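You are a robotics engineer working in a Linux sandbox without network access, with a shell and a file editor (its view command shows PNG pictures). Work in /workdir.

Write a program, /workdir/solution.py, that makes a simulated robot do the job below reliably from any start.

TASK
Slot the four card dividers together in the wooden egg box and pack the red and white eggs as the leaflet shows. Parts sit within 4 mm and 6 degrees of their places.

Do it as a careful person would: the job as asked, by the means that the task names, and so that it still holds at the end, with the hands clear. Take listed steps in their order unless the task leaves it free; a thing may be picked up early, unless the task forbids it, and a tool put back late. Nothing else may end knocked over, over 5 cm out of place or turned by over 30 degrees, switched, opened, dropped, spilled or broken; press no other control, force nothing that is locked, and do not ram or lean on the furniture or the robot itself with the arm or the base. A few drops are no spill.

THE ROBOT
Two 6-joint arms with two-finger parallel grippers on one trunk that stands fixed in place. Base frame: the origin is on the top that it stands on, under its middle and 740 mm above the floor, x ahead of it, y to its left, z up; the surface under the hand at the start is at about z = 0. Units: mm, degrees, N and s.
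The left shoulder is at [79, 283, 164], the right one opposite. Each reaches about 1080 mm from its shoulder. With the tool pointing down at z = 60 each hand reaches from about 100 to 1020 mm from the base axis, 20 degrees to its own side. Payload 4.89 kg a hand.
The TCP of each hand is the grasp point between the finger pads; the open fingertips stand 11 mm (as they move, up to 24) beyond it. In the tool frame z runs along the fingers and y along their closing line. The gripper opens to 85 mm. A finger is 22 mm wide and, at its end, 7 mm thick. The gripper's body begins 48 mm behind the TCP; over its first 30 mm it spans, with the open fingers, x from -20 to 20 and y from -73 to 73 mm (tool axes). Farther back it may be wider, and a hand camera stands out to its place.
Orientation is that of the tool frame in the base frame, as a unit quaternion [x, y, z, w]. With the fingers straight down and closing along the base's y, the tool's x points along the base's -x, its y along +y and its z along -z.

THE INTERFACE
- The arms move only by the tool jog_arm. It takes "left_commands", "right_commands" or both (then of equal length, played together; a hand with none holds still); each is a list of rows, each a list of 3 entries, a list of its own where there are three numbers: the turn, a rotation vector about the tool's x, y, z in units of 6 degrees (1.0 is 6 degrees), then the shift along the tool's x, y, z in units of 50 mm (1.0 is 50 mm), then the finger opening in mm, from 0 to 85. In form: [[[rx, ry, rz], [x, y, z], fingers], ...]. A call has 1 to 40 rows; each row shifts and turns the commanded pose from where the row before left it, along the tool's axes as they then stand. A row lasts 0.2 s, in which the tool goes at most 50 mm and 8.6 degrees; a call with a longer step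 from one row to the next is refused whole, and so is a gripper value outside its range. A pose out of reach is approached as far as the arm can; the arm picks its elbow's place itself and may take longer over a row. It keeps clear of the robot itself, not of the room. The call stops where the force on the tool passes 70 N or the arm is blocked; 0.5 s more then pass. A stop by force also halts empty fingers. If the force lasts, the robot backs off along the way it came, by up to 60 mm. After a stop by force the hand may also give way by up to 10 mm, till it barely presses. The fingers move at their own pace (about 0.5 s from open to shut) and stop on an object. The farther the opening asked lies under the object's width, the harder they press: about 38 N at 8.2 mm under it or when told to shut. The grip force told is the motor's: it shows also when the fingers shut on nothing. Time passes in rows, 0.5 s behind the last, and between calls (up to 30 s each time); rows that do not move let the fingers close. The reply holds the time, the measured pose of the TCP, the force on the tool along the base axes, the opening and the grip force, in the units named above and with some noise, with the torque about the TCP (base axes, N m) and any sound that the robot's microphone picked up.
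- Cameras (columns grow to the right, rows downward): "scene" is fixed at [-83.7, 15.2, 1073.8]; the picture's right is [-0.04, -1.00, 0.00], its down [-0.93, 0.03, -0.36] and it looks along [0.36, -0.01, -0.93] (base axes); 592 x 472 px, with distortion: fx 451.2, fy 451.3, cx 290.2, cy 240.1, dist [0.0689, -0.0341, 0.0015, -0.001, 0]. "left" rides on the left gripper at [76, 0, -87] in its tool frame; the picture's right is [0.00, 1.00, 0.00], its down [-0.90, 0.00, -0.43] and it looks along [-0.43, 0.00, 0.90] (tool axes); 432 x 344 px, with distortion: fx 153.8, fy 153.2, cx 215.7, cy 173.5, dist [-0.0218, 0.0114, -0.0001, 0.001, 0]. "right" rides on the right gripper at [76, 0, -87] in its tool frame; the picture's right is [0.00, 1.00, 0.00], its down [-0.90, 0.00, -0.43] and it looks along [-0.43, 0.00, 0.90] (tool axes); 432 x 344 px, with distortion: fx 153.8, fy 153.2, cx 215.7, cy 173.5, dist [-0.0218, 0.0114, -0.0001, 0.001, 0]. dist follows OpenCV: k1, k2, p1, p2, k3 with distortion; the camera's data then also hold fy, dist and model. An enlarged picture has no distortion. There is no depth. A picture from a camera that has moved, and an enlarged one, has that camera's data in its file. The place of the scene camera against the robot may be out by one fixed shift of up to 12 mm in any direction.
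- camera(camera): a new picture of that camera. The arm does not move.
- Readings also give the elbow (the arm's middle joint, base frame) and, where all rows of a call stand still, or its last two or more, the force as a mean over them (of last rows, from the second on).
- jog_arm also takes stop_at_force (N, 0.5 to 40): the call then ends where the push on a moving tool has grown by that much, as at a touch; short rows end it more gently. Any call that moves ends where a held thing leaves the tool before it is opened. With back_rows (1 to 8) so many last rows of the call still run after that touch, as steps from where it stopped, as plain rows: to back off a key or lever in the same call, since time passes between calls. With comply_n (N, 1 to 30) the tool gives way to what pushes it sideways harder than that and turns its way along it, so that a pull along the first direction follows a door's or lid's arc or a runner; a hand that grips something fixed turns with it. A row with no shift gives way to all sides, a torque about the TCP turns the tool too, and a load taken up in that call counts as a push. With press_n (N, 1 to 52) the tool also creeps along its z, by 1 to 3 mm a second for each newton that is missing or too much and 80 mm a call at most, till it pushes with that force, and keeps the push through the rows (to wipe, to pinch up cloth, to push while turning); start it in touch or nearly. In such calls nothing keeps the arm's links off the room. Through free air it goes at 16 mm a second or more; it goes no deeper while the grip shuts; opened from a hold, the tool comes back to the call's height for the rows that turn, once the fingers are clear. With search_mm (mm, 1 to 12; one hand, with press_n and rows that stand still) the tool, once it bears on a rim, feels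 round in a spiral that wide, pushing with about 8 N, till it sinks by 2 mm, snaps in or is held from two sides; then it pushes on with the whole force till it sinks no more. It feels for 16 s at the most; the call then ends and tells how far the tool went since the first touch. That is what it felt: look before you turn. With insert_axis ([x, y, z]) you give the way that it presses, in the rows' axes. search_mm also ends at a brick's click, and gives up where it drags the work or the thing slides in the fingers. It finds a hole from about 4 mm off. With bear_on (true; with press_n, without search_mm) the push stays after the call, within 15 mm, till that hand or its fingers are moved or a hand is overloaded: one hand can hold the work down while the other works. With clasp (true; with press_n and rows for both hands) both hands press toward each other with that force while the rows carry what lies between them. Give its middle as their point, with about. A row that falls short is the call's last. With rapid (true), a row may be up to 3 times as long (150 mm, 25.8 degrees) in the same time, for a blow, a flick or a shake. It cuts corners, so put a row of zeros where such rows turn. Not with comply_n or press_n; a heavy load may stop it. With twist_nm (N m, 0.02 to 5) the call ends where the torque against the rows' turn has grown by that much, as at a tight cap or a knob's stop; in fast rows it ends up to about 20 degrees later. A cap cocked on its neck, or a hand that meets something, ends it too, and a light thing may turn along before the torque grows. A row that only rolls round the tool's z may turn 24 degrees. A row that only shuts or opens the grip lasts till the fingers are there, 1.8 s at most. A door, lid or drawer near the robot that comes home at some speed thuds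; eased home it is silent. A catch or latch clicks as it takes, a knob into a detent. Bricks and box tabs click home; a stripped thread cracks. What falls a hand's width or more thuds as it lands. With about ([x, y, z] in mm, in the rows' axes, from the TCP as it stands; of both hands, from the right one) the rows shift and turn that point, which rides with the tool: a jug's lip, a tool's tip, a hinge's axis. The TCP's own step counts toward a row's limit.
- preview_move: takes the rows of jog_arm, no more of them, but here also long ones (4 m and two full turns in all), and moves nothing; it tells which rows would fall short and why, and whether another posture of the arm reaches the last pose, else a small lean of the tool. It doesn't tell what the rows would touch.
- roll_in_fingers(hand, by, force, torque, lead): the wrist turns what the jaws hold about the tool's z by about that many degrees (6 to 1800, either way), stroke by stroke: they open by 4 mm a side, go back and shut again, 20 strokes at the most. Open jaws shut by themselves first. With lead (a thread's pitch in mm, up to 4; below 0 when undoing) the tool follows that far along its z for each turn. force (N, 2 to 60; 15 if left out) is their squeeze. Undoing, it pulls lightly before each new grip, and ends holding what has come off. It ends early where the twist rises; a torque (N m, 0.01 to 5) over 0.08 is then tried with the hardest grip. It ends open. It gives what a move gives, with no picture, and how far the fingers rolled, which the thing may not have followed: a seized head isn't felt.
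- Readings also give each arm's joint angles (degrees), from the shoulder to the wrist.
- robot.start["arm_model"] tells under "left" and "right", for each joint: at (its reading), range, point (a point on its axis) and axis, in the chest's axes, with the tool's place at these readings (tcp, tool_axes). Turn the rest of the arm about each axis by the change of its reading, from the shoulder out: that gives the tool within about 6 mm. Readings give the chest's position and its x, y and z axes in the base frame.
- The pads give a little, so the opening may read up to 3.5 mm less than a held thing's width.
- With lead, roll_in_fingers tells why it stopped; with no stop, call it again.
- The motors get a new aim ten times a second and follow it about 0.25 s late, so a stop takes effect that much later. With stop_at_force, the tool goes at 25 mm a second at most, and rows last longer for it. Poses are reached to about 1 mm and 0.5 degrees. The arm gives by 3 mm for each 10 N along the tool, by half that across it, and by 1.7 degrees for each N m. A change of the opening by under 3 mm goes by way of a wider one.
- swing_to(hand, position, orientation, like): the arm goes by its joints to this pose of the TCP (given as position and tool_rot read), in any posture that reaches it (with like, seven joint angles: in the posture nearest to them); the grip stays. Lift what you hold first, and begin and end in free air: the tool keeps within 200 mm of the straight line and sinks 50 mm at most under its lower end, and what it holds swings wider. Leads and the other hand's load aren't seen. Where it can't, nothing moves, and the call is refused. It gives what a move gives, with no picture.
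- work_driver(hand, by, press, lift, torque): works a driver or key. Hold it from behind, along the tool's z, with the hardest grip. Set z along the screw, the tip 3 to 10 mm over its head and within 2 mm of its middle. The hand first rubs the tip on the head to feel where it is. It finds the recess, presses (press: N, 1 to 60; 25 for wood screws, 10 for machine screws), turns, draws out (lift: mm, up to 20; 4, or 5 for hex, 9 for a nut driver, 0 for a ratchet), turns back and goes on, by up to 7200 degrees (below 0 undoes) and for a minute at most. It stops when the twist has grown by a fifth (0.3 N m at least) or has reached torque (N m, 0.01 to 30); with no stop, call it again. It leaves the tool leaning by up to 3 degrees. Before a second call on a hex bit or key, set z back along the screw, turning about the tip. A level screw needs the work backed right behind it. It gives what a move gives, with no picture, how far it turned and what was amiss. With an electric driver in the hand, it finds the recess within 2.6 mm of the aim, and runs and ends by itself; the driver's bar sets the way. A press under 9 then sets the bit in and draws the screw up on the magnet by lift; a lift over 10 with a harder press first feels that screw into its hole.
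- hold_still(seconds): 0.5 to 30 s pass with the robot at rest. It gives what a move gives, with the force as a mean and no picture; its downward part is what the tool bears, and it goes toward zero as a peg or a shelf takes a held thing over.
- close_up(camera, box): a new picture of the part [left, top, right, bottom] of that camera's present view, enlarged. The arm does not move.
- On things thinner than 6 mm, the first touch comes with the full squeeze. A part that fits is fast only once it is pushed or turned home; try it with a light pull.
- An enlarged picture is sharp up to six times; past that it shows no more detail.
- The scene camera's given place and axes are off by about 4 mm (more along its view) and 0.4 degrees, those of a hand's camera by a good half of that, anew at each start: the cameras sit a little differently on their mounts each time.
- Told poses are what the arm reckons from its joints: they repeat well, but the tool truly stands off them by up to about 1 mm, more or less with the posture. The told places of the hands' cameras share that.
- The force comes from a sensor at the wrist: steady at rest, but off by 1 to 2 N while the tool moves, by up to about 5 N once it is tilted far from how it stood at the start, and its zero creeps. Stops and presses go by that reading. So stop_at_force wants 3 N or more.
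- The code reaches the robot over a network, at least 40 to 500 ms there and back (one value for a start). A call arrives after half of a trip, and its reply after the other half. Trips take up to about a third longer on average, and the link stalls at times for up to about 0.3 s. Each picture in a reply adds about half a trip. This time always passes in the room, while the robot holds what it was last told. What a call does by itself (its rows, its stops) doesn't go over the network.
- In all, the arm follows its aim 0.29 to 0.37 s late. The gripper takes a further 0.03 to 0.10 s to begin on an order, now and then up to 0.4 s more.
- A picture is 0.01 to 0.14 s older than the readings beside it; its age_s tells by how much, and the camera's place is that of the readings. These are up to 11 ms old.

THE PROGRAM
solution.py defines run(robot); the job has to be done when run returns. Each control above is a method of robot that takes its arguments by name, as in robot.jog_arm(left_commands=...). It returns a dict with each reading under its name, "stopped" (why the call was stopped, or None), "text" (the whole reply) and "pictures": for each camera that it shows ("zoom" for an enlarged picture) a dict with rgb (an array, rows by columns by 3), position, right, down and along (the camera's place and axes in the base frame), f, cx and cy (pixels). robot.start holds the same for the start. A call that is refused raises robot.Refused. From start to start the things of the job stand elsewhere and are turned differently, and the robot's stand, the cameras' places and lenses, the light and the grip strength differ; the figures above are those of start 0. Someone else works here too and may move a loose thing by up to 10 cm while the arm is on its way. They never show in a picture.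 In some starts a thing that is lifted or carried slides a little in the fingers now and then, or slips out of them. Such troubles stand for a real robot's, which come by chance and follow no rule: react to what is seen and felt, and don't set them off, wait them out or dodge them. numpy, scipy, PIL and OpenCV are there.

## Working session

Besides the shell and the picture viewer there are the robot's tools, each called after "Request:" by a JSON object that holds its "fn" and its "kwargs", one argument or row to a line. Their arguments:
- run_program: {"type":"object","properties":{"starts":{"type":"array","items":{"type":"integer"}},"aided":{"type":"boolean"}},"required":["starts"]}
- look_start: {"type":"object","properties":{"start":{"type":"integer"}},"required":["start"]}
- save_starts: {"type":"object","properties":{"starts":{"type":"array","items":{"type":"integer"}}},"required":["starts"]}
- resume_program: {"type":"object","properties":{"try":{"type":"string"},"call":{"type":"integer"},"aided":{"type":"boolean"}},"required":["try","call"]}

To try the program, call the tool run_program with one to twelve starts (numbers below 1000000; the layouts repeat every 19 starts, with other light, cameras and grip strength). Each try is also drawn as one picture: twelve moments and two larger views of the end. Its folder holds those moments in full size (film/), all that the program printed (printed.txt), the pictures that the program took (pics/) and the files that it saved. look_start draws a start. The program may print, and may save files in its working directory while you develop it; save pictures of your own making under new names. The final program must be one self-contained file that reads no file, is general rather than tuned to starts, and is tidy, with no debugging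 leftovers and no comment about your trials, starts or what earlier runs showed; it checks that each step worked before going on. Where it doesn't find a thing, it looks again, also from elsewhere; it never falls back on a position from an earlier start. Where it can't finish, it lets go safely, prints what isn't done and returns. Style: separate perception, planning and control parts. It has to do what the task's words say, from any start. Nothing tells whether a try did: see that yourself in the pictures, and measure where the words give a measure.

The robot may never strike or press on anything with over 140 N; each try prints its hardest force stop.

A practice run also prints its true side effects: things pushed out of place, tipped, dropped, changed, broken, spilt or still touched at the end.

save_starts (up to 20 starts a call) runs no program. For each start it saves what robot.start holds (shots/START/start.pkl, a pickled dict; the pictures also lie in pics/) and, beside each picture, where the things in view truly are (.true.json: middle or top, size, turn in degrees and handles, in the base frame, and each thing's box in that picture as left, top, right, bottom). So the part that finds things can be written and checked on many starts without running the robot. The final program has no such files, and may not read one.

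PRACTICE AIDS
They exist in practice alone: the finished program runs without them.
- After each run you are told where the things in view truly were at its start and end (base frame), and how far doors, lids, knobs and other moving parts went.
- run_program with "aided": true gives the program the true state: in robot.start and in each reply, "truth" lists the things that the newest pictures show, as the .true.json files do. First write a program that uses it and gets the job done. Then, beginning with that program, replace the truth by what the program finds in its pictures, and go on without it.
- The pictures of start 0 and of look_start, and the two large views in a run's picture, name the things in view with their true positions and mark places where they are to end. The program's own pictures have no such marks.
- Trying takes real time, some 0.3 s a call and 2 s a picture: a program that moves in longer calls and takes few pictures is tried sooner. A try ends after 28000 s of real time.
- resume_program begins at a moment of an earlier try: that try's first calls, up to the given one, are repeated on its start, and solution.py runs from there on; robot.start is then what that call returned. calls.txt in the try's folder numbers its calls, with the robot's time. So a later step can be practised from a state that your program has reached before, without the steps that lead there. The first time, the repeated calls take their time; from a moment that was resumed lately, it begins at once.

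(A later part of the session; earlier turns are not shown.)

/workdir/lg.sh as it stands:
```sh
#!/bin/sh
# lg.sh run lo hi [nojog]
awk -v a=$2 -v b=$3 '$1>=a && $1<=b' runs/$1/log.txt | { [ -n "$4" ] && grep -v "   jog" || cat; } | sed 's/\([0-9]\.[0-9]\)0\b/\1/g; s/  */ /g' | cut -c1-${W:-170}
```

Request:
{"fn": "run_program", "kwargs": {
  "starts": [38,40,43,47,48,50,51,52,53,54,55,56]
}}

```text
start 38: the program ran to its end; ended at 585 s after 340 calls; force stops 0; side effects: none; picture: runs/018_start38/film.png
truly, at the start (base frame, mm): 
truly, at the end (base frame, mm): wooden egg box middle [315.0, 73.0, 21.0], turned -99.0 degrees; card divider middle [289.0, 77.0, 28.0], turned -99.0 degrees; card divider middle [311.0, 47.0, 28.0], turned 171.0 degrees; card divider middle [340.0, 69.0, 28.0], turned -99.0 degrees; card divider middle [319.0, 98.0, 28.0], turned 171.0 degrees; red salted egg middle [359.0, 14.0, 43.0], turned 19.0 degrees; red salted egg middle [256.0, 30.0, 43.0], turned -8.0 degrees; red salted egg middle [271.0, 132.0, 43.0], turned -100.0 degrees; red salted egg middle [372.0, 117.0, 43.0], turned 5.0 degrees; red salted egg middle [316.0, 74.0, 43.0], turned 171.0 degrees; white boiled egg middle [324.0, 123.0, 43.0], turned 55.0 degrees; white boiled egg middle [307.0, 22.0, 43.0], turned -55.0 degrees; white boiled egg middle [265.0, 79.0, 43.0], turned 74.0 degrees; white boiled egg middle [367.0, 66.0, 43.0], turned 100.0 degrees; yellow t-shirt middle [343.0, -437.0, 32.0], its own corners (two of the hem, then the upper outer ends) [[347.0, -516.0, 1.0], [339.0, -444.0, 1.0], [441.0, -388.0, 1.0], [266.0, -492.0, 1.0]], the middle of its top edge [365.0, -353.0, 5.0], 21% lying open
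 340  585.2 The dividers are slotted and the eggs packed. cpu 38 wall 725

start 40: the program ran to its end; ended at 593 s after 409 calls; force stops 0; side effects: none; picture: runs/018_start40/film.png
truly, at the start (base frame, mm): 
truly, at the end (base frame, mm): 
 409  592.9 The dividers are slotted and the eggs packed. cpu 49 wall 774

start 43: the program ran to its end; ended at 1467 s after 929 calls; force stops 0; side effects: none; picture: runs/018_start43/film.png
truly, at the start (base frame, mm): 
truly, at the end (base frame, mm): wooden egg box middle [392.0, -88.0, 21.0], turned 177.0 degrees; card divider middle [391.0, -114.0, 28.0], turned 177.0 degrees; card divider middle [418.0, -90.0, 28.0], turned -93.0 degrees; card divider middle [394.0, -62.0, 28.0], turned 177.0 degrees; card divider middle [367.0, -87.0, 28.0], turned -93.0 degrees; red salted egg middle [344.0, -33.0, 43.0], turned 63.0 degrees; red salted egg middle [440.0, -142.0, 43.0], turned 112.0 degrees; red salted egg middle [447.0, -40.0, 43.0], turned -17.0 degrees; red salted egg middle [393.0, -87.0, 43.0], turned 99.0 degrees; red salted egg middle [337.0, -137.0, 43.0], turned 117.0 degrees; white boiled egg middle [443.0, -91.0, 43.0], turned -33.0 degrees; white boiled egg middle [396.0, -36.0, 43.0], turned 77.0 degrees; white boiled egg middle [389.0, -140.0, 43.0], turned -45.0 degrees; white boiled egg middle [340.0, -84.0, 43.0], turned 104.0 degrees; yellow t-shirt middle [343.0, -637.0, 32.0], its own corners (two of the hem, then the upper outer ends) [[348.0, -716.0, 1.0], [339.0, -644.0, 1.0], [441.0, -587.0, 1.0], [266.0, -692.0, 1.0]], the middle of its top edge [365.0, -553.0, 5.0], 21% lying open
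 929 1466.5 The dividers are slotted and the eggs packed. cpu 156 wall 1732

start 47: the program ran to its end; ended at 790 s after 712 calls; force stops 0; side effects: none; picture: runs/018_start47/film.png
truly, at the start (base frame, mm): 
truly, at the end (base frame, mm): wooden egg box middle [285.0, 80.0, 21.0], turned -92.0 degrees; card divider middle [260.0, 80.0, 28.0], turned -92.0 degrees; card divider middle [285.0, 53.0, 28.0], turned 178.0 degrees; card divider middle [312.0, 79.0, 28.0], turned -92.0 degrees; card divider middle [286.0, 105.0, 28.0], turned 178.0 degrees; red salted egg middle [335.0, 27.0, 43.0], turned -25.0 degrees; red salted egg middle [236.0, 132.0, 43.0], turned 157.0 degrees; red salted egg middle [285.0, 79.0, 43.0], turned -128.0 degrees; red salted egg middle [338.0, 130.0, 43.0], turned 65.0 degrees; red salted egg middle [232.0, 31.0, 43.0], turned -151.0 degrees; white boiled egg middle [337.0, 78.0, 43.0], turned 39.0 degrees; white boiled egg middle [283.0, 28.0, 43.0], turned -158.0 degrees; white boiled egg middle [235.0, 82.0, 43.0], turned 45.0 degrees; white boiled egg middle [117.0, -227.0, 20.0], turned -36.0 degrees; yellow t-shirt middle [343.0, -437.0, 32.0], its own corners (two of the hem, then the upper outer ends) [[347.0, -516.0, 1.0], [339.0, -444.0, 1.0], [441.0, -388.0, 1.0], [266.0, -492.0, 1.0]], the middle of its top edge [365.0, -353.0, 5.0], 21% lying open; egg leaflet middle [610.0, 162.0, 133.0], turned -88.0 degrees
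 358  528.5 !! (stopped in row 11 (right hand): the held thing left the tool; the commanded pose is now the measured one)
 358  528.5 Looking again: the right hand has lost what it held.
 366  538.9 !! preview left hand would fall short: row 28, 29, 30, 31, 32, 33, 34, 35, 36, 37 (row 28: the arm would meet the robot's body; short by 2
 367  538.9 !! preview left hand would fall short: row 27, 28, 29, 30, 31, 32, 33, 34, 35, 36, 37 (row 27: the arm would meet the robot's body; short 
 369  543.5 !! (left hand out of reach, approached as far as the arm can: row 16 (row 16: the arm would meet the robot's body; short by 26.0 mm an)
 370  544.4 Looking again: the left arm was held up on its way.
 378  559.5 !! preview left hand would fall short: row 28, 29, 30, 31, 32, 33, 34, 35, 36, 37 (row 28: the arm would meet the robot's body; short by 2
 380  563.9 !! (left hand out of reach, approached as far as the arm can: row 16 (row 16: the arm would meet the robot's body; short by 32.0 mm an)
 712  789.9 Not done: 0 dividers and 1 eggs are not in their places. cpu 84 wall 997

start 48: the program ran to its end; ended at 679 s after 363 calls; force stops 0; side effects: none; picture: runs/018_start48/film.png
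truly, at the start (base frame, mm): 
truly, at the end (base frame, mm): 
 246  450.9 !! (left hand out of reach, approached as far as the arm can: row 10 (row 10: the arm would meet the robot's body; short by 5.0 mm and)
 251  458.4 !! (stopped in row 5 (left hand): the held thing left the tool; the commanded pose is now the measured one)
 252  459.8 Looking again: the left hand has lost what it held.
 363  679.1 The dividers are slotted and the eggs packed. cpu 41 wall 777

start 50: the program ran to its end; ended at 752 s after 431 calls; force stops 0; side effects: none; picture: runs/018_start50/film.png
truly, at the start (base frame, mm): wooden egg box middle [302.0, 90.0, 21.0], turned -90.0 degrees; card divider middle [244.0, 317.0, 22.0], turned -76.0 degrees; card divider middle [285.0, 327.0, 22.0], turned -76.0 degrees; card divider middle [326.0, 337.0, 22.0], turned -76.0 degrees; card divider middle [367.0, 346.0, 22.0], turned -76.0 degrees; red salted egg middle [171.0, -78.0, 29.0], turned -21.0 degrees; red salted egg middle [246.0, -326.0, 29.0], turned -94.0 degrees; red salted egg middle [164.0, 35.0, 29.0], turned 53.0 degrees; red salted egg middle [481.0, -219.0, 21.0], turned 73.0 degrees; red salted egg middle [418.0, -11.0, 20.0], turned -179.0 degrees; white boiled egg middle [540.0, -136.0, 29.0], turned -36.0 degrees; white boiled egg middle [447.0, 28.0, 29.0], turned 82.0 degrees; white boiled egg middle [162.0, -148.0, 29.0], turned 83.0 degrees; white boiled egg middle [563.0, -293.0, 29.0], turned -26.0 degrees; egg leaflet middle [608.0, 189.0, 133.0], turned -94.0 degrees; yellow t-shirt middle [343.0, -437.0, 32.0], its own corners (two of the hem, then the upper outer ends) [[347.0, -516.0, 1.0], [339.0, -444.0, 1.0], [441.0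, -388.0, 1.0], [266.0, -492.0, 1.0]], the middle of its top edge [365.0, -353.0, 5.0], 21% lying open
truly, at the end (base frame, mm): wooden egg box middle [302.0, 90.0, 21.0], turned -90.0 degrees; card divider middle [276.0, 90.0, 28.0], turned -90.0 degrees; card divider middle [303.0, 64.0, 28.0], turned 180.0 degrees; card divider middle [328.0, 90.0, 28.0], turned -90.0 degrees; card divider middle [302.0, 116.0, 28.0], turned 180.0 degrees; red salted egg middle [251.0, 141.0, 43.0], turned 70.0 degrees; red salted egg middle [303.0, 90.0, 43.0], turned -27.0 degrees; red salted egg middle [353.0, 140.0, 43.0], turned 115.0 degrees; red salted egg middle [250.0, 38.0, 43.0], turned 158.0 degrees; red salted egg middle [353.0, 39.0, 43.0], turned -15.0 degrees; white boiled egg middle [302.0, 37.0, 43.0], turned -53.0 degrees; white boiled egg middle [249.0, 89.0, 43.0], turned 171.0 degrees; white boiled egg middle [353.0, 89.0, 43.0], turned 86.0 degrees; white boiled egg middle [300.0, 141.0, 43.0], turned 83.0 degrees; egg leaflet middle [608.0, 189.0, 133.0], turned -94.0 degrees; yellow t-shirt middle [343.0, -437.0, 32.0], its own corners (two of the hem, then the upper outer ends) [[347.0, -516.0, 1.0], [339.0, -444.0, 1.0], [441.0, -388.0, 1.0], [266.0, -492.0, 1.0]], the middle of its top edge [365.0, -353.0, 5.0], 21% lying open
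 181  281.9 !! (stopped in row 9 (right hand): the held thing left the tool; the commanded pose is now the measured one)
 181  281.9 Looking again: the right hand has lost what it held.
 431  751.9 The dividers are slotted and the eggs packed. cpu 59 wall 925

start 51: the program ran to its end; ended at 577 s after 339 calls; force stops 0; side effects: none; picture: runs/018_start51/film.png
truly, at the start (base frame, mm): 
truly, at the end (base frame, mm): wooden egg box middle [302.0, 90.0, 21.0], turned -90.0 degrees; card divider middle [277.0, 90.0, 28.0], turned -90.0 degrees; card divider middle [303.0, 64.0, 28.0], turned -180.0 degrees; card divider middle [328.0, 90.0, 28.0], turned -90.0 degrees; card divider middle [302.0, 116.0, 28.0], turned -180.0 degrees; red salted egg middle [303.0, 90.0, 43.0], turned -155.0 degrees; red salted egg middle [354.0, 141.0, 43.0], turned 94.0 degrees; red salted egg middle [353.0, 40.0, 43.0], turned -100.0 degrees; red salted egg middle [252.0, 141.0, 43.0], turned 156.0 degrees; red salted egg middle [250.0, 39.0, 43.0], turned -102.0 degrees; white boiled egg middle [252.0, 88.0, 43.0], turned -125.0 degrees; white boiled egg middle [302.0, 142.0, 43.0], turned 90.0 degrees; white boiled egg middle [354.0, 90.0, 43.0], turned -21.0 degrees; white boiled egg middle [303.0, 38.0, 43.0], turned 175.0 degrees; yellow t-shirt middle [342.0, -436.0, 31.0], its own corners (two of the hem, then the upper outer ends) [[347.0, -516.0, 1.0], [339.0, -444.0, 1.0], [441.0, -388.0, 1.0], [266.0, -492.0, 1.0]], the middle of its top edge [367.0, -353.0, 5.0], 21% lying open
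 339  576.6 The dividers are slotted and the eggs packed. cpu 36 wall 802

start 52: the program ran to its end; ended at 624 s after 408 calls; force stops 0; side effects: none; picture: runs/018_start52/film.png
truly, at the start (base frame, mm): 
truly, at the end (base frame, mm): wooden egg box middle [289.0, 20.0, 21.0], turned -86.0 degrees; card divider middle [263.0, 18.0, 28.0], turned -86.0 degrees; card divider middle [291.0, -6.0, 28.0], turned -176.0 degrees; card divider middle [315.0, 22.0, 28.0], turned -86.0 degrees; card divider middle [287.0, 45.0, 28.0], turned -176.0 degrees; red salted egg middle [235.0, 68.0, 43.0], turned -161.0 degrees; red salted egg middle [336.0, 74.0, 43.0], turned -178.0 degrees; red salted egg middle [342.0, -28.0, 43.0], turned -94.0 degrees; red salted egg middle [241.0, -35.0, 43.0], turned -24.0 degrees; red salted egg middle [288.0, 19.0, 43.0], turned 145.0 degrees; white boiled egg middle [292.0, -31.0, 43.0], turned -168.0 degrees; white boiled egg middle [340.0, 23.0, 43.0], turned 30.0 degrees; white boiled egg middle [287.0, 70.0, 43.0], turned 105.0 degrees; white boiled egg middle [239.0, 15.0, 43.0], turned 46.0 degrees; yellow t-shirt middle [343.0, -537.0, 32.0], its own corners (two of the hem, then the upper outer ends) [[347.0, -616.0, 1.0], [339.0, -544.0, 1.0], [441.0, -488.0, 1.0], [266.0, -592.0, 1.0]], the middle of its top edge [365.0, -453.0, 5.0], 21% lying open
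 408  624.1 The dividers are slotted and the eggs packed. cpu 48 wall 776

start 53: the program ran to its end; ended at 624 s after 342 calls; force stops 0; side effects: none; picture: runs/018_start53/film.png
truly, at the start (base frame, mm): 
truly, at the end (base frame, mm): wooden egg box middle [285.0, -28.0, 21.0], turned 169.0 degrees; card divider middle [280.0, -54.0, 28.0], turned 169.0 degrees; card divider middle [260.0, -24.0, 28.0], turned -100.0 degrees; card divider middle [290.0, -3.0, 28.0], turned 169.0 degrees; card divider middle [311.0, -33.0, 28.0], turned -101.0 degrees; red salted egg middle [286.0, -29.0, 43.0], turned 179.0 degrees; red salted egg middle [225.0, -69.0, 43.0], turned 169.0 degrees; red salted egg middle [326.0, -89.0, 43.0], turned -99.0 degrees; red salted egg middle [345.0, 13.0, 43.0], turned -22.0 degrees; red salted egg middle [245.0, 32.0, 43.0], turned -145.0 degrees; white boiled egg middle [293.0, 22.0, 43.0], turned -108.0 degrees; white boiled egg middle [275.0, -79.0, 43.0], turned -148.0 degrees; white boiled egg middle [337.0, -38.0, 43.0], turned 71.0 degrees; white boiled egg middle [233.0, -19.0, 43.0], turned 53.0 degrees; yellow t-shirt middle [343.0, -537.0, 32.0], its own corners (two of the hem, then the upper outer ends) [[347.0, -616.0, 1.0], [339.0, -544.0, 1.0], [441.0, -488.0, 1.0], [266.0, -592.0, 1.0]], the middle of its top edge [365.0, -453.0, 5.0], 21% lying open
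 342  623.7 The dividers are slotted and the eggs packed. cpu 33 wall 712

start 54: the program ran to its end; ended at 555 s after 334 calls; force stops 0; side effects: none; picture: runs/018_start54/film.png
truly, at the start (base frame, mm): wooden egg box middle [281.0, 28.0, 21.0], turned -90.0 degrees; card divider middle [187.0, 275.0, 22.0], turned -90.0 degrees; card divider middle [229.0, 275.0, 22.0], turned -90.0 degrees; card divider middle [271.0, 275.0, 22.0], turned -90.0 degrees; card divider middle [313.0, 275.0, 22.0], turned -90.0 degrees; red salted egg middle [401.0, -194.0, 29.0], turned 66.0 degrees; red salted egg middle [401.0, -300.0, 29.0], turned 114.0 degrees; red salted egg middle [226.0, -387.0, 29.0], turned -124.0 degrees; red salted egg middle [126.0, -134.0, 29.0], turned 151.0 degrees; red salted egg middle [418.0, -1.0, 29.0], turned 67.0 degrees; white boiled egg middle [82.0, -278.0, 29.0], turned 69.0 degrees; white boiled egg middle [89.0, 16.0, 29.0], turned -141.0 degrees; white boiled egg middle [330.0, -134.0, 33.0], turned -92.0 degrees; white boiled egg middle [332.0, -275.0, 33.0], turned 90.0 degrees; egg leaflet middle [566.0, 64.0, 133.0], turned -88.0 degrees; divider block middle [250.0, 275.0, 8.0], turned -90.0 degrees
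truly, at the end (base frame, mm): 
 334  554.9 The dividers are slotted and the eggs packed. cpu 33 wall 678

start 55: the program ran to its end; ended at 573 s after 336 calls; force stops 0; side effects: none; picture: runs/018_start55/film.png
truly, at the start (base frame, mm): 
truly, at the end (base frame, mm): wooden egg box middle [249.0, 7.0, 21.0], turned -1.0 degrees; card divider middle [249.0, -19.0, 28.0], turned 178.0 degrees; card divider middle [223.0, 7.0, 28.0], turned -92.0 degrees; card divider middle [250.0, 33.0, 28.0], turned 178.0 degrees; card divider middle [275.0, 7.0, 28.0], turned -92.0 degrees; red salted egg middle [197.0, -43.0, 43.0], turned 170.0 degrees; red salted egg middle [298.0, -45.0, 43.0], turned 21.0 degrees; red salted egg middle [301.0, 55.0, 43.0], turned -101.0 degrees; red salted egg middle [200.0, 60.0, 43.0], turned 12.0 degrees; red salted egg middle [250.0, 6.0, 43.0], turned 23.0 degrees; white boiled egg middle [300.0, 5.0, 43.0], turned -47.0 degrees; white boiled egg middle [247.0, -44.0, 43.0], turned 5.0 degrees; white boiled egg middle [197.0, 8.0, 43.0], turned -131.0 degrees; white boiled egg middle [251.0, 60.0, 43.0], turned 116.0 degrees; yellow t-shirt middle [343.0, -537.0, 32.0], its own corners (two of the hem, then the upper outer ends) [[348.0, -616.0, 1.0], [339.0, -544.0, 1.0], [441.0, -487.0, 1.0], [266.0, -592.0, 1.0]], the middle of its top edge [365.0, -453.0, 5.0], 21% lying open
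 336  572.9 The dividers are slotted and the eggs packed. cpu 36 wall 685

start 56: the program ran to its end; ended at 680 s after 398 calls; force stops 0; side effects: none; picture: runs/018_start56/film.png
truly, at the start (base frame, mm): wooden egg box middle [315.0, 16.0, 21.0], turned -89.0 degrees; card divider middle [239.0, 225.0, 22.0], turned -90.0 degrees; card divider middle [281.0, 225.0, 22.0], turned -90.0 degrees; card divider middle [323.0, 225.0, 22.0], turned -90.0 degrees; card divider middle [365.0, 225.0, 22.0], turned -90.0 degrees; red salted egg middle [152.0, 40.0, 29.0], turned 155.0 degrees; red salted egg middle [357.0, -224.0, 33.0], turned 95.0 degrees; red salted egg middle [145.0, -301.0, 29.0], turned -145.0 degrees; red salted egg middle [219.0, -425.0, 29.0], turned -78.0 degrees; red salted egg middle [124.0, -129.0, 29.0], turned 157.0 degrees; white boiled egg middle [447.0, -254.0, 29.0], turned 30.0 degrees; white boiled egg middle [430.0, -138.0, 29.0], turned -75.0 degrees; white boiled egg middle [352.0, -150.0, 33.0], turned -142.0 degrees; white boiled egg middle [147.0, -211.0, 20.0], turned -86.0 degrees; egg leaflet middle [620.0, -47.0, 133.0], turned -91.0 degrees; divider block middle [302.0, 225.0, 8.0], turned -90.0 degrees
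truly, at the end (base frame, mm): wooden egg box middle [315.0, 16.0, 21.0], turned -89.0 degrees; card divider middle [290.0, 16.0, 28.0], turned -89.0 degrees; card divider middle [316.0, -9.0, 28.0], turned -180.0 degrees; card divider middle [342.0, 17.0, 28.0], turned -89.0 degrees; card divider middle [315.0, 43.0, 28.0], turned -180.0 degrees; red salted egg middle [368.0, -34.0, 43.0], turned 50.0 degrees; red salted egg middle [264.0, 68.0, 43.0], turned -80.0 degrees; red salted egg middle [264.0, -36.0, 43.0], turned -163.0 degrees; red salted egg middle [315.0, 17.0, 43.0], turned 49.0 degrees; red salted egg middle [365.0, 67.0, 43.0], turned 64.0 degrees; white boiled egg middle [368.0, 17.0, 43.0], turned 33.0 degrees; white boiled egg middle [316.0, 68.0, 43.0], turned -43.0 degrees; white boiled egg middle [265.0, 17.0, 43.0], turned -87.0 degrees; white boiled egg middle [317.0, -35.0, 43.0], turned -79.0 degrees; yellow t-shirt middle [343.0, -537.0, 32.0], its own corners (two of the hem, then the upper outer ends) [[348.0, -616.0, 1.0], [339.0, -544.0, 1.0], [441.0, -487.0, 1.0], [266.0, -592.0, 1.0]], the middle of its top edge [365.0, -453.0, 5.0], 21% lying open
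 398  680.1 The dividers are slotted and the eggs packed. cpu 42 wall 791
```

```bash
cd /workdir; W=230 ./lg.sh 018_start47 350 400 | cut -c1-230 | head -70
```

```text
 350 517.1 jog r 11 (129.5, -207.9, 109.0) F (0.1, 0.0, 0.0) M (0.03, -0.03, -0.03) 62.0 0.0 
 351 517.1 measure_egg W[ 127.1 -218.5 29.9] t0 0.0 => W[ 128.6 -218.7 30.8] t0
 352 518.8 jog r 2 (130.6, -209.8, 100.1) F (-0.6, -0.2, 1.1) M (0.06, -0.12, -0.02) 62.0 0.1 
 353 521.8 jog r 11 6.0 (129.4, -215.4, 55.1) F (-0.4, -0.6, 0.5) M (0.1, -0.08, -0.03) 62.0 0.0 
 354 522.9 jog r 1 (129.3, -215.5, 55.3) F (-0.1, -0.2, 0.5) M (0.07, -0.02, -0.02) 40.4 18.6 
 355 523.9 jog r 1 (129.3, -215.5, 55.4) F (-0.3, -0.2, 0.5) M (0.05, -0.06, -0.02) 40.4 18.8 
 356 525.6 jog r 5 (129.2, -215.5, 70.2) F (0.2, 0.0, -1.2) M (-0.03, 0.0, -0.06) 40.4 18.9 
 356 525.6 # set_egg_down right
 358 528.5 jog r 19 (210.4, -87.9, 194.1) F (-0.4, -0.6, -0.3) M (0.08, -0.08, -0.01) 35.2 0.0 STOP
 358 528.5 !! (stopped in row 11 (right hand): the held thing left the tool; the commanded pose is now the measured one)
 358 528.5 Looking again: the right hand has lost what it held.
 358 528.5 # survey
 360 531.9 jog r 12 (340.0, -170.6, 439.8) F (-0.2, -1.0, 0.5) M (0.14, -0.04, -0.04) 35.2 0.1 
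 361 531.9 search_box => <[286.2 79.3 0. ] y-1.0>
 362 531.9 measure_egg W[ 118. -222. 26.] t0 0.0 => W[ 116.1 -226.4 21. ] t91 b-129
 363 531.9 measure_egg W[331. 63. 26.] t0 13.98 => None
 363 531.9 # take_egg
 363 531.9 next_egg_transfer => left W[ 116.1 -226.4 21. ] t91 b-129 g<[ 101. -227.9 39.5] y-110.3 l45> o62 -> W[ 125. -125. 29.] t0 c345 [1.5s]
 365 538.9 jog r 17 (330.2, -720.4, 379.3) F (-0.6, 0.6, 0.4) M (-0.09, -0.09, -0.03) 35.2 0.0 
 366 538.9 !! preview left hand would fall short: row 28, 29, 30, 31, 32, 33, 34, 35, 36, 37 (row 28: the arm would meet the robot's body; short by 24.0 mm and 2.0 degrees; another posture of the arm reaches the last pose)
 367 538.9 !! preview left hand would fall short: row 27, 28, 29, 30, 31, 32, 33, 34, 35, 36, 37 (row 27: the arm would meet the robot's body; short by 6.0 mm and 1.0 degrees; another posture of the arm reaches the last po
 369 543.5 jog l 23 (133.1, -132.1, 222.1) F (-0.3, 1.6, -1.1) M (-0.15, -0.2, -0.19) 62.0 0.0 
 369 543.5 !! (left hand out of reach, approached as far as the arm can: row 16 (row 16: the arm would meet the robot's body; short by 26.0 mm an)
 370 544.4 jog l 1 (133.6, -131.9, 222.3) F (-0.8, 1.6, -0.3) M (-0.18, -0.17, -0.2) 62.0 0.1 
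 370 544.4 Looking again: the left arm was held up on its way.
 370 544.4 # survey
 372 549.0 jog l 18 (449.7, 340.8, 428.9) F (-0.3, -0.6, 0.1) M (0.1, -0.04, -0.02) 62.0 0.0 
 374 553.3 jog r 17 (339.3, -170.0, 440.2) F (0.0, -0.5, 0.5) M (0.09, -0.03, -0.03) 35.2 0.1 
 375 553.3 search_box => <[286.2 79.3 0. ] y-1.0>
 375 553.3 # take_egg
 375 553.3 next_egg_transfer => left W[ 116.1 -226.4 21. ] t91 b-129 g<[ 101. -227.9 39.5] y-110.3 l45> o62 -> W[ 125. -125. 29.] t0 c345 [1.5s]
 377 559.5 jog r 17 (331.0, -720.5, 379.5) F (0.9, 0.4, 0.3) M (-0.05, 0.12, 0.0) 35.2 0.0 
 378 559.5 !! preview left hand would fall short: row 28, 29, 30, 31, 32, 33, 34, 35, 36, 37 (row 28: the arm would meet the robot's body; short by 24.0 mm and 2.0 degrees; another posture of the arm reaches the last pose)
 380 563.9 jog l 23 (134.0, -132.3, 219.2) F (-1.0, 1.5, -1.2) M (-0.13, -0.25, -0.19) 62.0 0.0 
 380 563.9 !! (left hand out of reach, approached as far as the arm can: row 16 (row 16: the arm would meet the robot's body; short by 32.0 mm an)
 381 564.9 jog l 1 (134.3, -132.1, 219.4) F (-0.5, 1.5, -1.2) M (-0.12, -0.21, -0.18) 62.0 0.0 
 381 564.9 Looking again: the left arm was held up on its way.
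 381 564.9 # survey
 383 569.4 jog l 18 (452.5, 338.7, 429.9) F (-0.5, 0.3, 0.0) M (-0.03, -0.09, -0.01) 62.0 0.1 
 385 573.7 jog r 17 (339.2, -169.6, 439.4) F (0.1, -0.2, 0.7) M (0.02, -0.04, -0.01) 35.2 0.2 
 386 573.7 search_box => <[286.2 79.3 0. ] y-1.0>
 386 573.7 # take_egg
 386 573.7 next_egg_transfer => left W[ 116.1 -226.4 21. ] t91 b-129 g<[ 101. -227.9 39.5] y-110.3 l45> o62 -> W[ 125. -125. 29.] t0 c345 [1.7s]
 388 580.1 jog r 17 (331.8, -719.9, 380.0) F (0.6, 0.4, 0.8) M (-0.03, 0.04, -0.02) 35.2 0.1 
 389 580.1 !! preview left hand would fall short: row 27, 28, 29, 30, 31, 32, 33, 34, 35, 36 (row 27: the arm would meet the robot's body; short by 24.0 mm and 2.0 degrees; another posture of the arm reaches the last pose)
 390 580.1 !! preview left hand would fall short: row 28, 29, 30, 31, 32, 33, 34, 35, 36, 37 (row 28: the arm would meet the robot's body; short by 24.0 mm and 2.0 degrees; another posture of the arm reaches the last pose)
 391 580.1 !! preview left hand would fall short: row 27, 28, 29, 30, 31, 32, 33, 34, 35, 36, 37 (row 27: the arm would meet the robot's body; short by 9.0 mm and 1.0 degrees; another posture of the arm reaches the last po
 392 580.1 !! preview left hand would fall short: row 28, 29, 30, 31, 32, 33, 34, 35, 36, 37, 38 (row 28: the arm would meet the robot's body; short by 10.0 mm and 1.0 degrees; another posture of the arm reaches the last p
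 393 580.1 !! preview left hand would fall short: row 30, 31, 32, 33, 34, 35, 36, 37, 38, 39 (row 30: the arm would meet the robot's body; short by 24.0 mm and 2.0 degrees; another posture of the arm reaches the last pose)
 395 583.7 jog r 9 (150.9, -790.4, 379.9) F (0.5, 0.3, 0.8) M (-0.03, 0.06, -0.02) 35.2 0.0 
 396 583.7 !! preview left hand would fall short: row 27, 28, 29, 30, 31, 32, 33, 34, 35, 36 (row 27: the arm would meet the robot's body; short by 24.0 mm and 2.0 degrees; another posture of the arm reaches the last pose)
 397 583.7 !! preview left hand would fall short: row 28, 29, 30, 31, 32, 33, 34, 35, 36, 37 (row 28: the arm would meet the robot's body; short by 24.0 mm and 2.0 degrees; another posture of the arm reaches the last pose)
 398 583.7 !! preview left hand would fall short: row 27, 28, 29, 30, 31, 32, 33, 34, 35, 36, 37 (row 27: the arm would meet the robot's body; short by 9.0 mm and 1.0 degrees; another posture of the arm reaches the last po
 399 583.7 !! preview left hand would fall short: row 28, 29, 30, 31, 32, 33, 34, 35, 36, 37, 38 (row 28: the arm would meet the robot's body; short by 10.0 mm and 1.0 degrees; another posture of the arm reaches the last p
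 400 583.7 !! preview left hand would fall short: row 30, 31, 32, 33, 34, 35, 36, 37, 38, 39 (row 30: the arm would meet the robot's body; short by 24.0 mm and 2.0 degrees; another posture of the arm reaches the last pose)
```

```bash
cd /workdir && W=200 ./lg.sh 018_start43 0 1000 n | grep -E "next_egg|Looking" | sed 's/next_egg_transfer//' | cut -c1-150 | head -70; cat parts/30_arm_model.py
```

```text
 173 221.6  => right R[ 151.3 -186.9 28.6] t0 g<[ 151.3 -186.9 51.1] y-170.4> o62 -> (1, 1) c7
 192 253.7  => right R[218.1 -66.4 28.4] t0 g<[218.1 -66.4 50.8] y-100.1> o62 -> (1, -1) c11
 209 280.9  => right R[ 552.3 -424.6 28.8] t0 g<[ 552.3 -424.6 51.3] y92.8> o62 -> (-1, 1) c18
 226 311.3  => right R[ 188.2 -290.2 28.6] t0 g<[ 190.9 -288.7 52.4] y30.4 l8> o62 -> (0, 0) c64
 243 343.0  => left R[ 388.4 -500.9 20.7] t82 b173 g<[ 386.7 -497.6 32.3] y-178.2 l29> o52 -> R[ 215. -155. 29.] t0 c187
 250 358.2  => right R[ 389.6 -499.7 21.5] t118 b-162 g<[ 391.3 -499.2 36.2] y-150.0> o63 -> R[ 515. -515. 20.8] t115 b-117 c8 [1.9s]
 268 393.0  => right R[ 514.9 -515.3 21.4] t120 b-118 g<[ 515.7 -513.8 36.3] y-120.0> o62 -> R[ 515. -515. 20.8] t115 b-118 c2 [2.1s]
 284 419.1  => right R[ 514.1 -518.5 21.5] t118 b-118 g<[ 514.9 -517. 36.3] y-120.0> o62 -> R[ 515. -515. 20.8] t115 b-118 c2 [2.1s]
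 300 444.4  => right R[ 514.1 -517.4 21.3] t118 b-118 g<[ 514.9 -515.8 36.2] y-120.0> o62 -> R[ 515. -515. 20.8] t115 b-118 c2 [2.0s]
 316 470.5  => right R[ 513.1 -518.2 21.4] t118 b-119 g<[ 514. -516.6 36.2] y-120.0> o62 -> R[ 515. -515. 20.8] t115 b-119 c2 [2.2s]
 332 496.0  => right R[ 514.3 -517.6 21.3] t118 b-119 g<[ 515.2 -516. 36.1] y-120.0> o62 -> R[ 515. -515. 20.8] t115 b-119 c1 [2.3s]
 348 522.0  => right R[ 515. -516.8 21.4] t119 b-119 g<[ 515.9 -515.3 36.2] y-120.0> o62 -> R[ 515. -515. 20.8] t115 b-119 c2 [2.3s]
 364 547.7  => right R[ 513.4 -517.4 21.5] t119 b-119 g<[ 514.3 -515.8 36.4] y-120.0> o62 -> R[ 515. -515. 20.8] t115 b-119 c2 [2.4s]
 380 573.1  => right R[ 513.8 -517.2 21.4] t118 b-119 g<[ 514.7 -515.7 36.2] y-120.0> o62 -> R[ 515. -515. 20.8] t115 b-119 c2 [2.4s]
 396 599.0  => right R[ 513.8 -517.1 21.4] t119 b-119 g<[ 514.6 -515.5 36.2] y-120.0> o62 -> R[ 515. -515. 20.8] t115 b-119 c2 [2.5s]
 412 624.9  => right R[ 513.7 -517.7 21.5] t119 b-119 g<[ 514.6 -516.2 36.3] y-120.0> o62 -> R[ 515. -515. 20.8] t115 b-119 c2 [2.5s]
 428 651.3  => right R[ 513.6 -517.7 21.5] t119 b-119 g<[ 514.5 -516.2 36.4] y-120.0> o62 -> R[ 515. -515. 20.8] t115 b-119 c2 [2.5s]
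 444 676.8  => right R[ 513.6 -517. 21.5] t119 b-120 g<[ 514.5 -515.4 36.3] y-120.0> o62 -> R[ 515. -515. 20.8] t115 b-120 c2 [2.5s]
 460 703.2  => right R[ 512.4 -519.1 21.5] t119 b-120 g<[ 513.3 -517.6 36.3] y-120.0> o62 -> R[ 515. -515. 20.8] t115 b-120 c2 [2.5s]
 476 729.5  => right R[ 513.5 -517.1 21.6] t118 b-119 g<[ 514.4 -515.5 36.4] y-120.0> o62 -> R[ 515. -515. 20.8] t115 b-119 c2 [2.4s]
 492 755.1  => right R[ 513.4 -517.7 21.4] t119 b-119 g<[ 514.3 -516.2 36.2] y-120.0> o62 -> R[ 515. -515. 20.8] t115 b-119 c2 [2.4s]
 508 780.2  => right R[ 514.5 -517.2 21.4] t118 b-119 g<[ 515.3 -515.7 36.3] y-120.0> o62 -> R[ 515. -515. 20.8] t115 b-119 c2 [2.4s]
 524 806.9  => right R[ 513.7 -518.2 21.6] t119 b-119 g<[ 514.6 -516.6 36.4] y-120.0> o62 -> R[ 515. -515. 20.8] t115 b-119 c2 [2.5s]
 540 833.0  => right R[ 512.4 -519.2 21.5] t119 b-120 g<[ 513.3 -517.6 36.3] y-120.0> o62 -> R[ 515. -515. 20.8] t115 b-120 c2 [2.4s]
 556 859.0  => right R[ 512.8 -518.8 21.4] t119 b-120 g<[ 513.7 -517.3 36.2] y-120.0> o62 -> R[ 515. -515. 20.8] t115 b-120 c2 [2.4s]
 572 885.0  => right R[ 514.2 -516.9 21.3] t119 b-120 g<[ 515.1 -515.4 36.1] y-120.0> o62 -> R[ 515. -515. 20.8] t115 b-120 c2 [2.4s]
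 588 910.9  => right R[ 512.9 -519.1 21.4] t118 b-120 g<[ 513.7 -517.6 36.2] y-120.0> o62 -> R[ 515. -515. 20.8] t115 b-120 c1 [2.6s]
 604 936.5  => right R[ 514.3 -517.3 21.5] t119 b-120 g<[ 515.2 -515.8 36.4] y-120.0> o62 -> R[ 515. -515. 20.8] t115 b-120 c2 [2.5s]
 620 961.7  => right R[ 514.1 -517.3 21.5] t119 b-120 g<[ 515. -515.8 36.3] y-120.0> o62 -> R[ 515. -515. 20.8] t115 b-120 c2 [2.5s]
 636 987.3  => right R[ 513.1 -517.9 21.4] t119 b-119 g<[ 514. -516.4 36.2] y-120.0> o62 -> R[ 515. -515. 20.8] t115 b-119 c2 [2.4s]
 652 1013.3  => right R[ 513.9 -517. 21.5] t118 b-120 g<[ 514.8 -515.5 36.4] y-120.0> o62 -> R[ 515. -515. 20.8] t115 b-120 c1 [2.4s]
 668 1038.8  => right R[ 513.9 -517.1 21.3] t119 b-120 g<[ 514.8 -515.6 36.1] y-120.0> o62 -> R[ 515. -515. 20.8] t115 b-120 c2 [2.4s]
 684 1065.3  => right R[ 514.6 -517.9 21.3] t118 b-120 g<[ 515.5 -516.4 36.2] y-120.0> o62 -> R[ 515. -515. 20.8] t115 b-120 c1 [2.4s]
 700 1091.4  => right R[ 514.1 -517.2 21.3] t118 b-119 g<[ 514.9 -515.7 36.1] y-120.0> o62 -> R[ 515. -515. 20.8] t115 b-119 c1 [2.6s]
 716 1117.2  => right R[ 514.4 -517.1 21.7] t119 b-119 g<[ 515.2 -515.5 36.6] y-120.0> o62 -> R[ 515. -515. 20.8] t115 b-119 c2 [2.5s]
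 732 1143.5  => right R[ 514. -517.9 21.3] t119 b-119 g<[ 514.8 -516.3 36.1] y-120.0> o62 -> R[ 515. -515. 20.8] t115 b-119 c2 [2.4s]
 748 1169.4  => right R[ 512.8 -519.3 21.4] t118 b-120 g<[ 513.7 -517.7 36.2] y-120.0> o62 -> R[ 515. -515. 20.8] t115 b-75 c5 [3.3s]
 764 1196.5  => right R[ 516.4 -517.1 21.4] t118 b-75 g<[ 519.6 -529.4 34.9] y-75.4 l54> o62 -> R[ 515. -515. 29.] t0 c235
 780 1226.8  => right R[ 514.7 -516.5 29.7] t0 g<[ 514.7 -516.5 52.1] y118.8> o62 -> (-1, -1) c16
 797 1255.1  => right W[ 464.4 -267.6 30.2] t0 g<[ 464.4 -267.6 52.6] y14.0> o62 -> (0, 1) c47
 814 1282.8  => right W[ 460.8 -361.7 30.1] t0 g<[ 460.8 -361.7 52.5] y121.1> o62 -> (-1, 0) c34
 831 1308.8  => right W[ 307.2 -394.4 25.6] t81 b-80 g<[ 308.4 -401.2 41.7] y100.1 l33> o62 -> W[ 530. -380. 29.] t0 c138
 847 1338.4  => right W[ 529.2 -380.2 29.9] t0 g<[ 529.2 -380.2 52.3] y-154.1> o62 -> (1, 0) c36
 864 1365.2  => right W[ 336.8 -516.4 20.9] t113 b-102 g<[ 337.2 -514.6 35.5] y90.0> o63 -> W[ 515. -515. 20.6] t113 b-102 c7 [1.8s]
 882 1396.9  => right W[ 515.9 -515.8 22. ] t114 b-102 g<[ 514.4 -522.7 32.5] y-101.6 l50> o62 -> W[ 515. -515. 29.] t0 c154
 898 1429.0  => right W[ 514.5 -515.4 30.4] t0 g<[ 514.5 -515.4 52.9] y122.7> o62 -> (0, -1) c32
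# =============================================================================
# Planning: the robot's shape
# =============================================================================

SHOULDER = np.array([60.0, -420.0, 164.0])      # of the right arm; the left one is its mirror image
UPPER_ARM, FOREARM, WRIST_LINK, TOOL_LENGTH = 425.0, 392.0, 100.0, 242.0
UPPER_ARM_OFFSET, FOREARM_OFFSET, WRIST_OFFSET = 138.0, 7.0, 134.0
JOINT_LOW = np.array([-165.0, -90.0, 12.0, -60.0, 18.0, -171.0])
JOINT_HIGH = np.array([165.0, 108.0, 161.0, 268.0, 162.0, 171.0])
MIRROR = {"right": np.array([1.0, 1.0, 1.0]), "left": np.array([1.0, -1.0, 1.0])}


def rod_distance(points, start, end, radius):
    """Distance of points from a rod with round ends."""
    along = end - start
    share = np.clip(dot(points - start, along) / dot(along, along), 0, 1)
    return np.linalg.norm(points - start - share[..., None] * along, axis=-1) - radius


def block_distance(points, centre, half_size):
    """Signed distance of points from a block along the axes."""
    excess = np.abs(points - centre) - half_size
    return np.linalg.norm(np.maximum(excess, 0), axis=-1) + np.minimum(excess.max(axis=-1), 0)


def post_distance(points):
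    """Distance from the post that stands between the arms."""
    foot = np.maximum(np.linalg.norm(points[..., :2], axis=-1) - 51, points[..., 2] - 50)
    bracket = block_distance(points, [0, 0, 100], [71, 34, 13])
    neck = rod_distance(points, UP * 50, UP * 80, 42)
    pole = rod_distance(points, np.array([-8.0, 0, 110]), np.array([-270.0, 0, 900]), 18)
    return np.minimum.reduce([foot, bracket, neck, pole])


class Posture:
    """Joint angles and links of one arm for a list of tool poses, with the elbow up."""

    def __init__(self, side, poses):
        mirror = MIRROR[side]
        self.origins = np.array([pose.origin for pose in poses])
        self.axes = np.array([pose.axes for pose in poses])
        tool_x, tool_z = self.axes[:, :, 0] * mirror, self.axes[:, :, 2] * mirror
        wrist = self.origins * mirror - TOOL_LENGTH * tool_z
        x, y, _ = (wrist - SHOULDER).T
        swing = np.arctan2(y, x) - np.arcsin(np.minimum(WRIST_OFFSET / np.hypot(x, y), 1))
        outward = np.stack([np.cos(swing), np.sin(swing), np.zeros_like(swing)], axis=-1)
        inward = np.cross(UP, outward)
        link = unit(np.cross(tool_z, inward))
        knuckle = wrist - WRIST_LINK * link
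        out, rise = dot(knuckle - SHOULDER, outward), knuckle[:, 2] - SHOULDER[2]
        cosine = (out ** 2 + rise ** 2 - UPPER_ARM ** 2 - FOREARM ** 2) / (2 * UPPER_ARM * FOREARM)
        bend = np.arccos(np.clip(cosine, -1, 1))
        lean = np.arctan2(out, rise) - np.arctan2(FOREARM * np.sin(bend), UPPER_ARM + FOREARM * np.cos(bend))
        nod = lean + bend + np.arctan2(link[:, 2], dot(link, outward))
        roll = np.arctan2(dot(np.cross(tool_x, link), tool_z), -dot(link, tool_x))
        self.joints = np.degrees(np.stack([swing, lean, bend, nod, np.arccos(dot(tool_z, inward)), roll], axis=-1))
        self.in_range = ((self.joints > JOINT_LOW) & (self.joints < JOINT_HIGH)).all(axis=1)
        self.in_range &= np.hypot(x, y) > WRIST_OFFSET + 25

        elbow = SHOULDER + UPPER_ARM * (np.sin(lean)[:, None] * outward + np.cos(lean)[:, None] * UP)
        forearm_end = knuckle - (WRIST_OFFSET - FOREARM_OFFSET) * inward
        hub = np.broadcast_to(SHOULDER, wrist.shape)
        rods = {
            "foot": (hub - UP * 164, hub - UP * 150, 76),
            "column": (hub - UP * 150, hub + UP * 20, 62),
            "shoulder": (hub + 38 * inward, hub + 158 * inward, 62),
            "upper arm": (hub + UPPER_ARM_OFFSET * inward, elbow + UPPER_ARM_OFFSET * inward, 52),
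            "elbow": (elbow + 20 * inward, elbow + 150 * inward, 60),
            "forearm": (elbow + FOREARM_OFFSET * inward, forearm_end, 42),
            "wrist 1": (forearm_end - 20 * inward, knuckle, 42),
            "wrist 2": (knuckle - 20 * link, wrist, 42),
            "wrist 3": (wrist - 20 * tool_z, wrist + 70 * tool_z, 42),
        }
        self.rods = {name: ((a * mirror)[:, None], (b * mirror)[:, None], r) for name, (a, b, r) in rods.items()}

    def link_spheres(self, names):
        """Centres (pose, sphere, 3) and radii of spheres strung along these links."""
        centres, radii = [], []
        for name in names:
            start, end, radius = self.rods[name]
            count = int(np.linalg.norm(end[0] - start[0]) / 35) + 2
            centres.append(start + np.linspace(0, 1, count)[:, None] * (end - start))
            radii += [radius + 3] * count
        return np.concatenate(centres, axis=1), np.array(radii)

    def carried(self, points):
        """Where points of the tool frame lie at each pose."""
        return np.einsum("nij,kj->nki", self.axes, points) + self.origins[:, None]

    def distance(self, points, names=None):
        return np.minimum.reduce([rod_distance(points, *self.rods[name]) for name in names or self.rods])


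def tool_pose(side, joints):
    """The tool's pose at these joint angles."""
    lean, bend, nod, wag, roll = np.radians(joints[1:])
    outward = heading(joints[0])
    inward = np.cross(UP, outward)
    link = np.cos(nod - lean - bend) * outward + np.sin(nod - lean - bend) * UP
    tool_z = np.cos(wag) * inward + np.sin(wag) * np.cross(inward, link)
    tool_x = np.sin(roll) * np.cross(link, tool_z) - np.cos(roll) * link
    origin = (SHOULDER + (UPPER_ARM * np.sin(lean) + FOREARM * np.sin(lean + bend)) * outward
              + (UPPER_ARM * np.cos(lean) + FOREARM * np.cos(lean + bend)) * UP
              + WRIST_OFFSET * inward + WRIST_LINK * link + TOOL_LENGTH * tool_z)
    origin, tool_x, tool_z = np.array([origin, tool_x, tool_z]) * MIRROR[side]
    return Pose(origin, np.column_stack([tool_x, np.cross(tool_z, tool_x), tool_z]))


def finger_spheres(opening):
    """Rows of x, y, z and radius that cover the pads and their carriers, in the tool frame."""
    face, tip = opening / 2, fingertip_reach(opening)
    rows = [(x, face + y, tip - back, 1.0) for x in (-10, -5, 0, 5, 10) for y in (1, 6.5)
            for back in (1, 7, 14, 22, 30, 37)]
    rows += [(x, face + 10, tip - back, 4.0) for x in (-3.5, 3.5) for back in (10, 18, 26, 34)]
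    rows += [(x, face + y, tip - 47, 8.0) for x in (-7, 7) for y in (8, 17, 26)]
    return np.concatenate([np.array(rows), np.array(rows) * [1, -1, 1, 1]])


def hand_spheres(opening):
    """The same for the finger linkage, the gripper's body and its camera."""
    face, tip = opening / 2, fingertip_reach(opening)
    knee = np.array([min(56 + face / 3, 62), -63 - 0.55 * face])
    rows = [(x, y, z, 10.0) for x in (-10, 10) for y, z in np.linspace([face + 24, tip - 52], knee, 4)]
    rows += [(0, 22, -72, 25.0), (-42, 7, -90, 15.0), (-42, 7, -110, 15.0), (81, 6, -97, 20.0)]
    middle = [(0, 0, -68, 22.0), (0, 0, -110, 41.0), (0, 0, -140, 41.0), (52, 0, -110, 12.0)]
    return np.concatenate([np.array(rows), np.array(rows) * [1, -1, 1, 1], middle])
```

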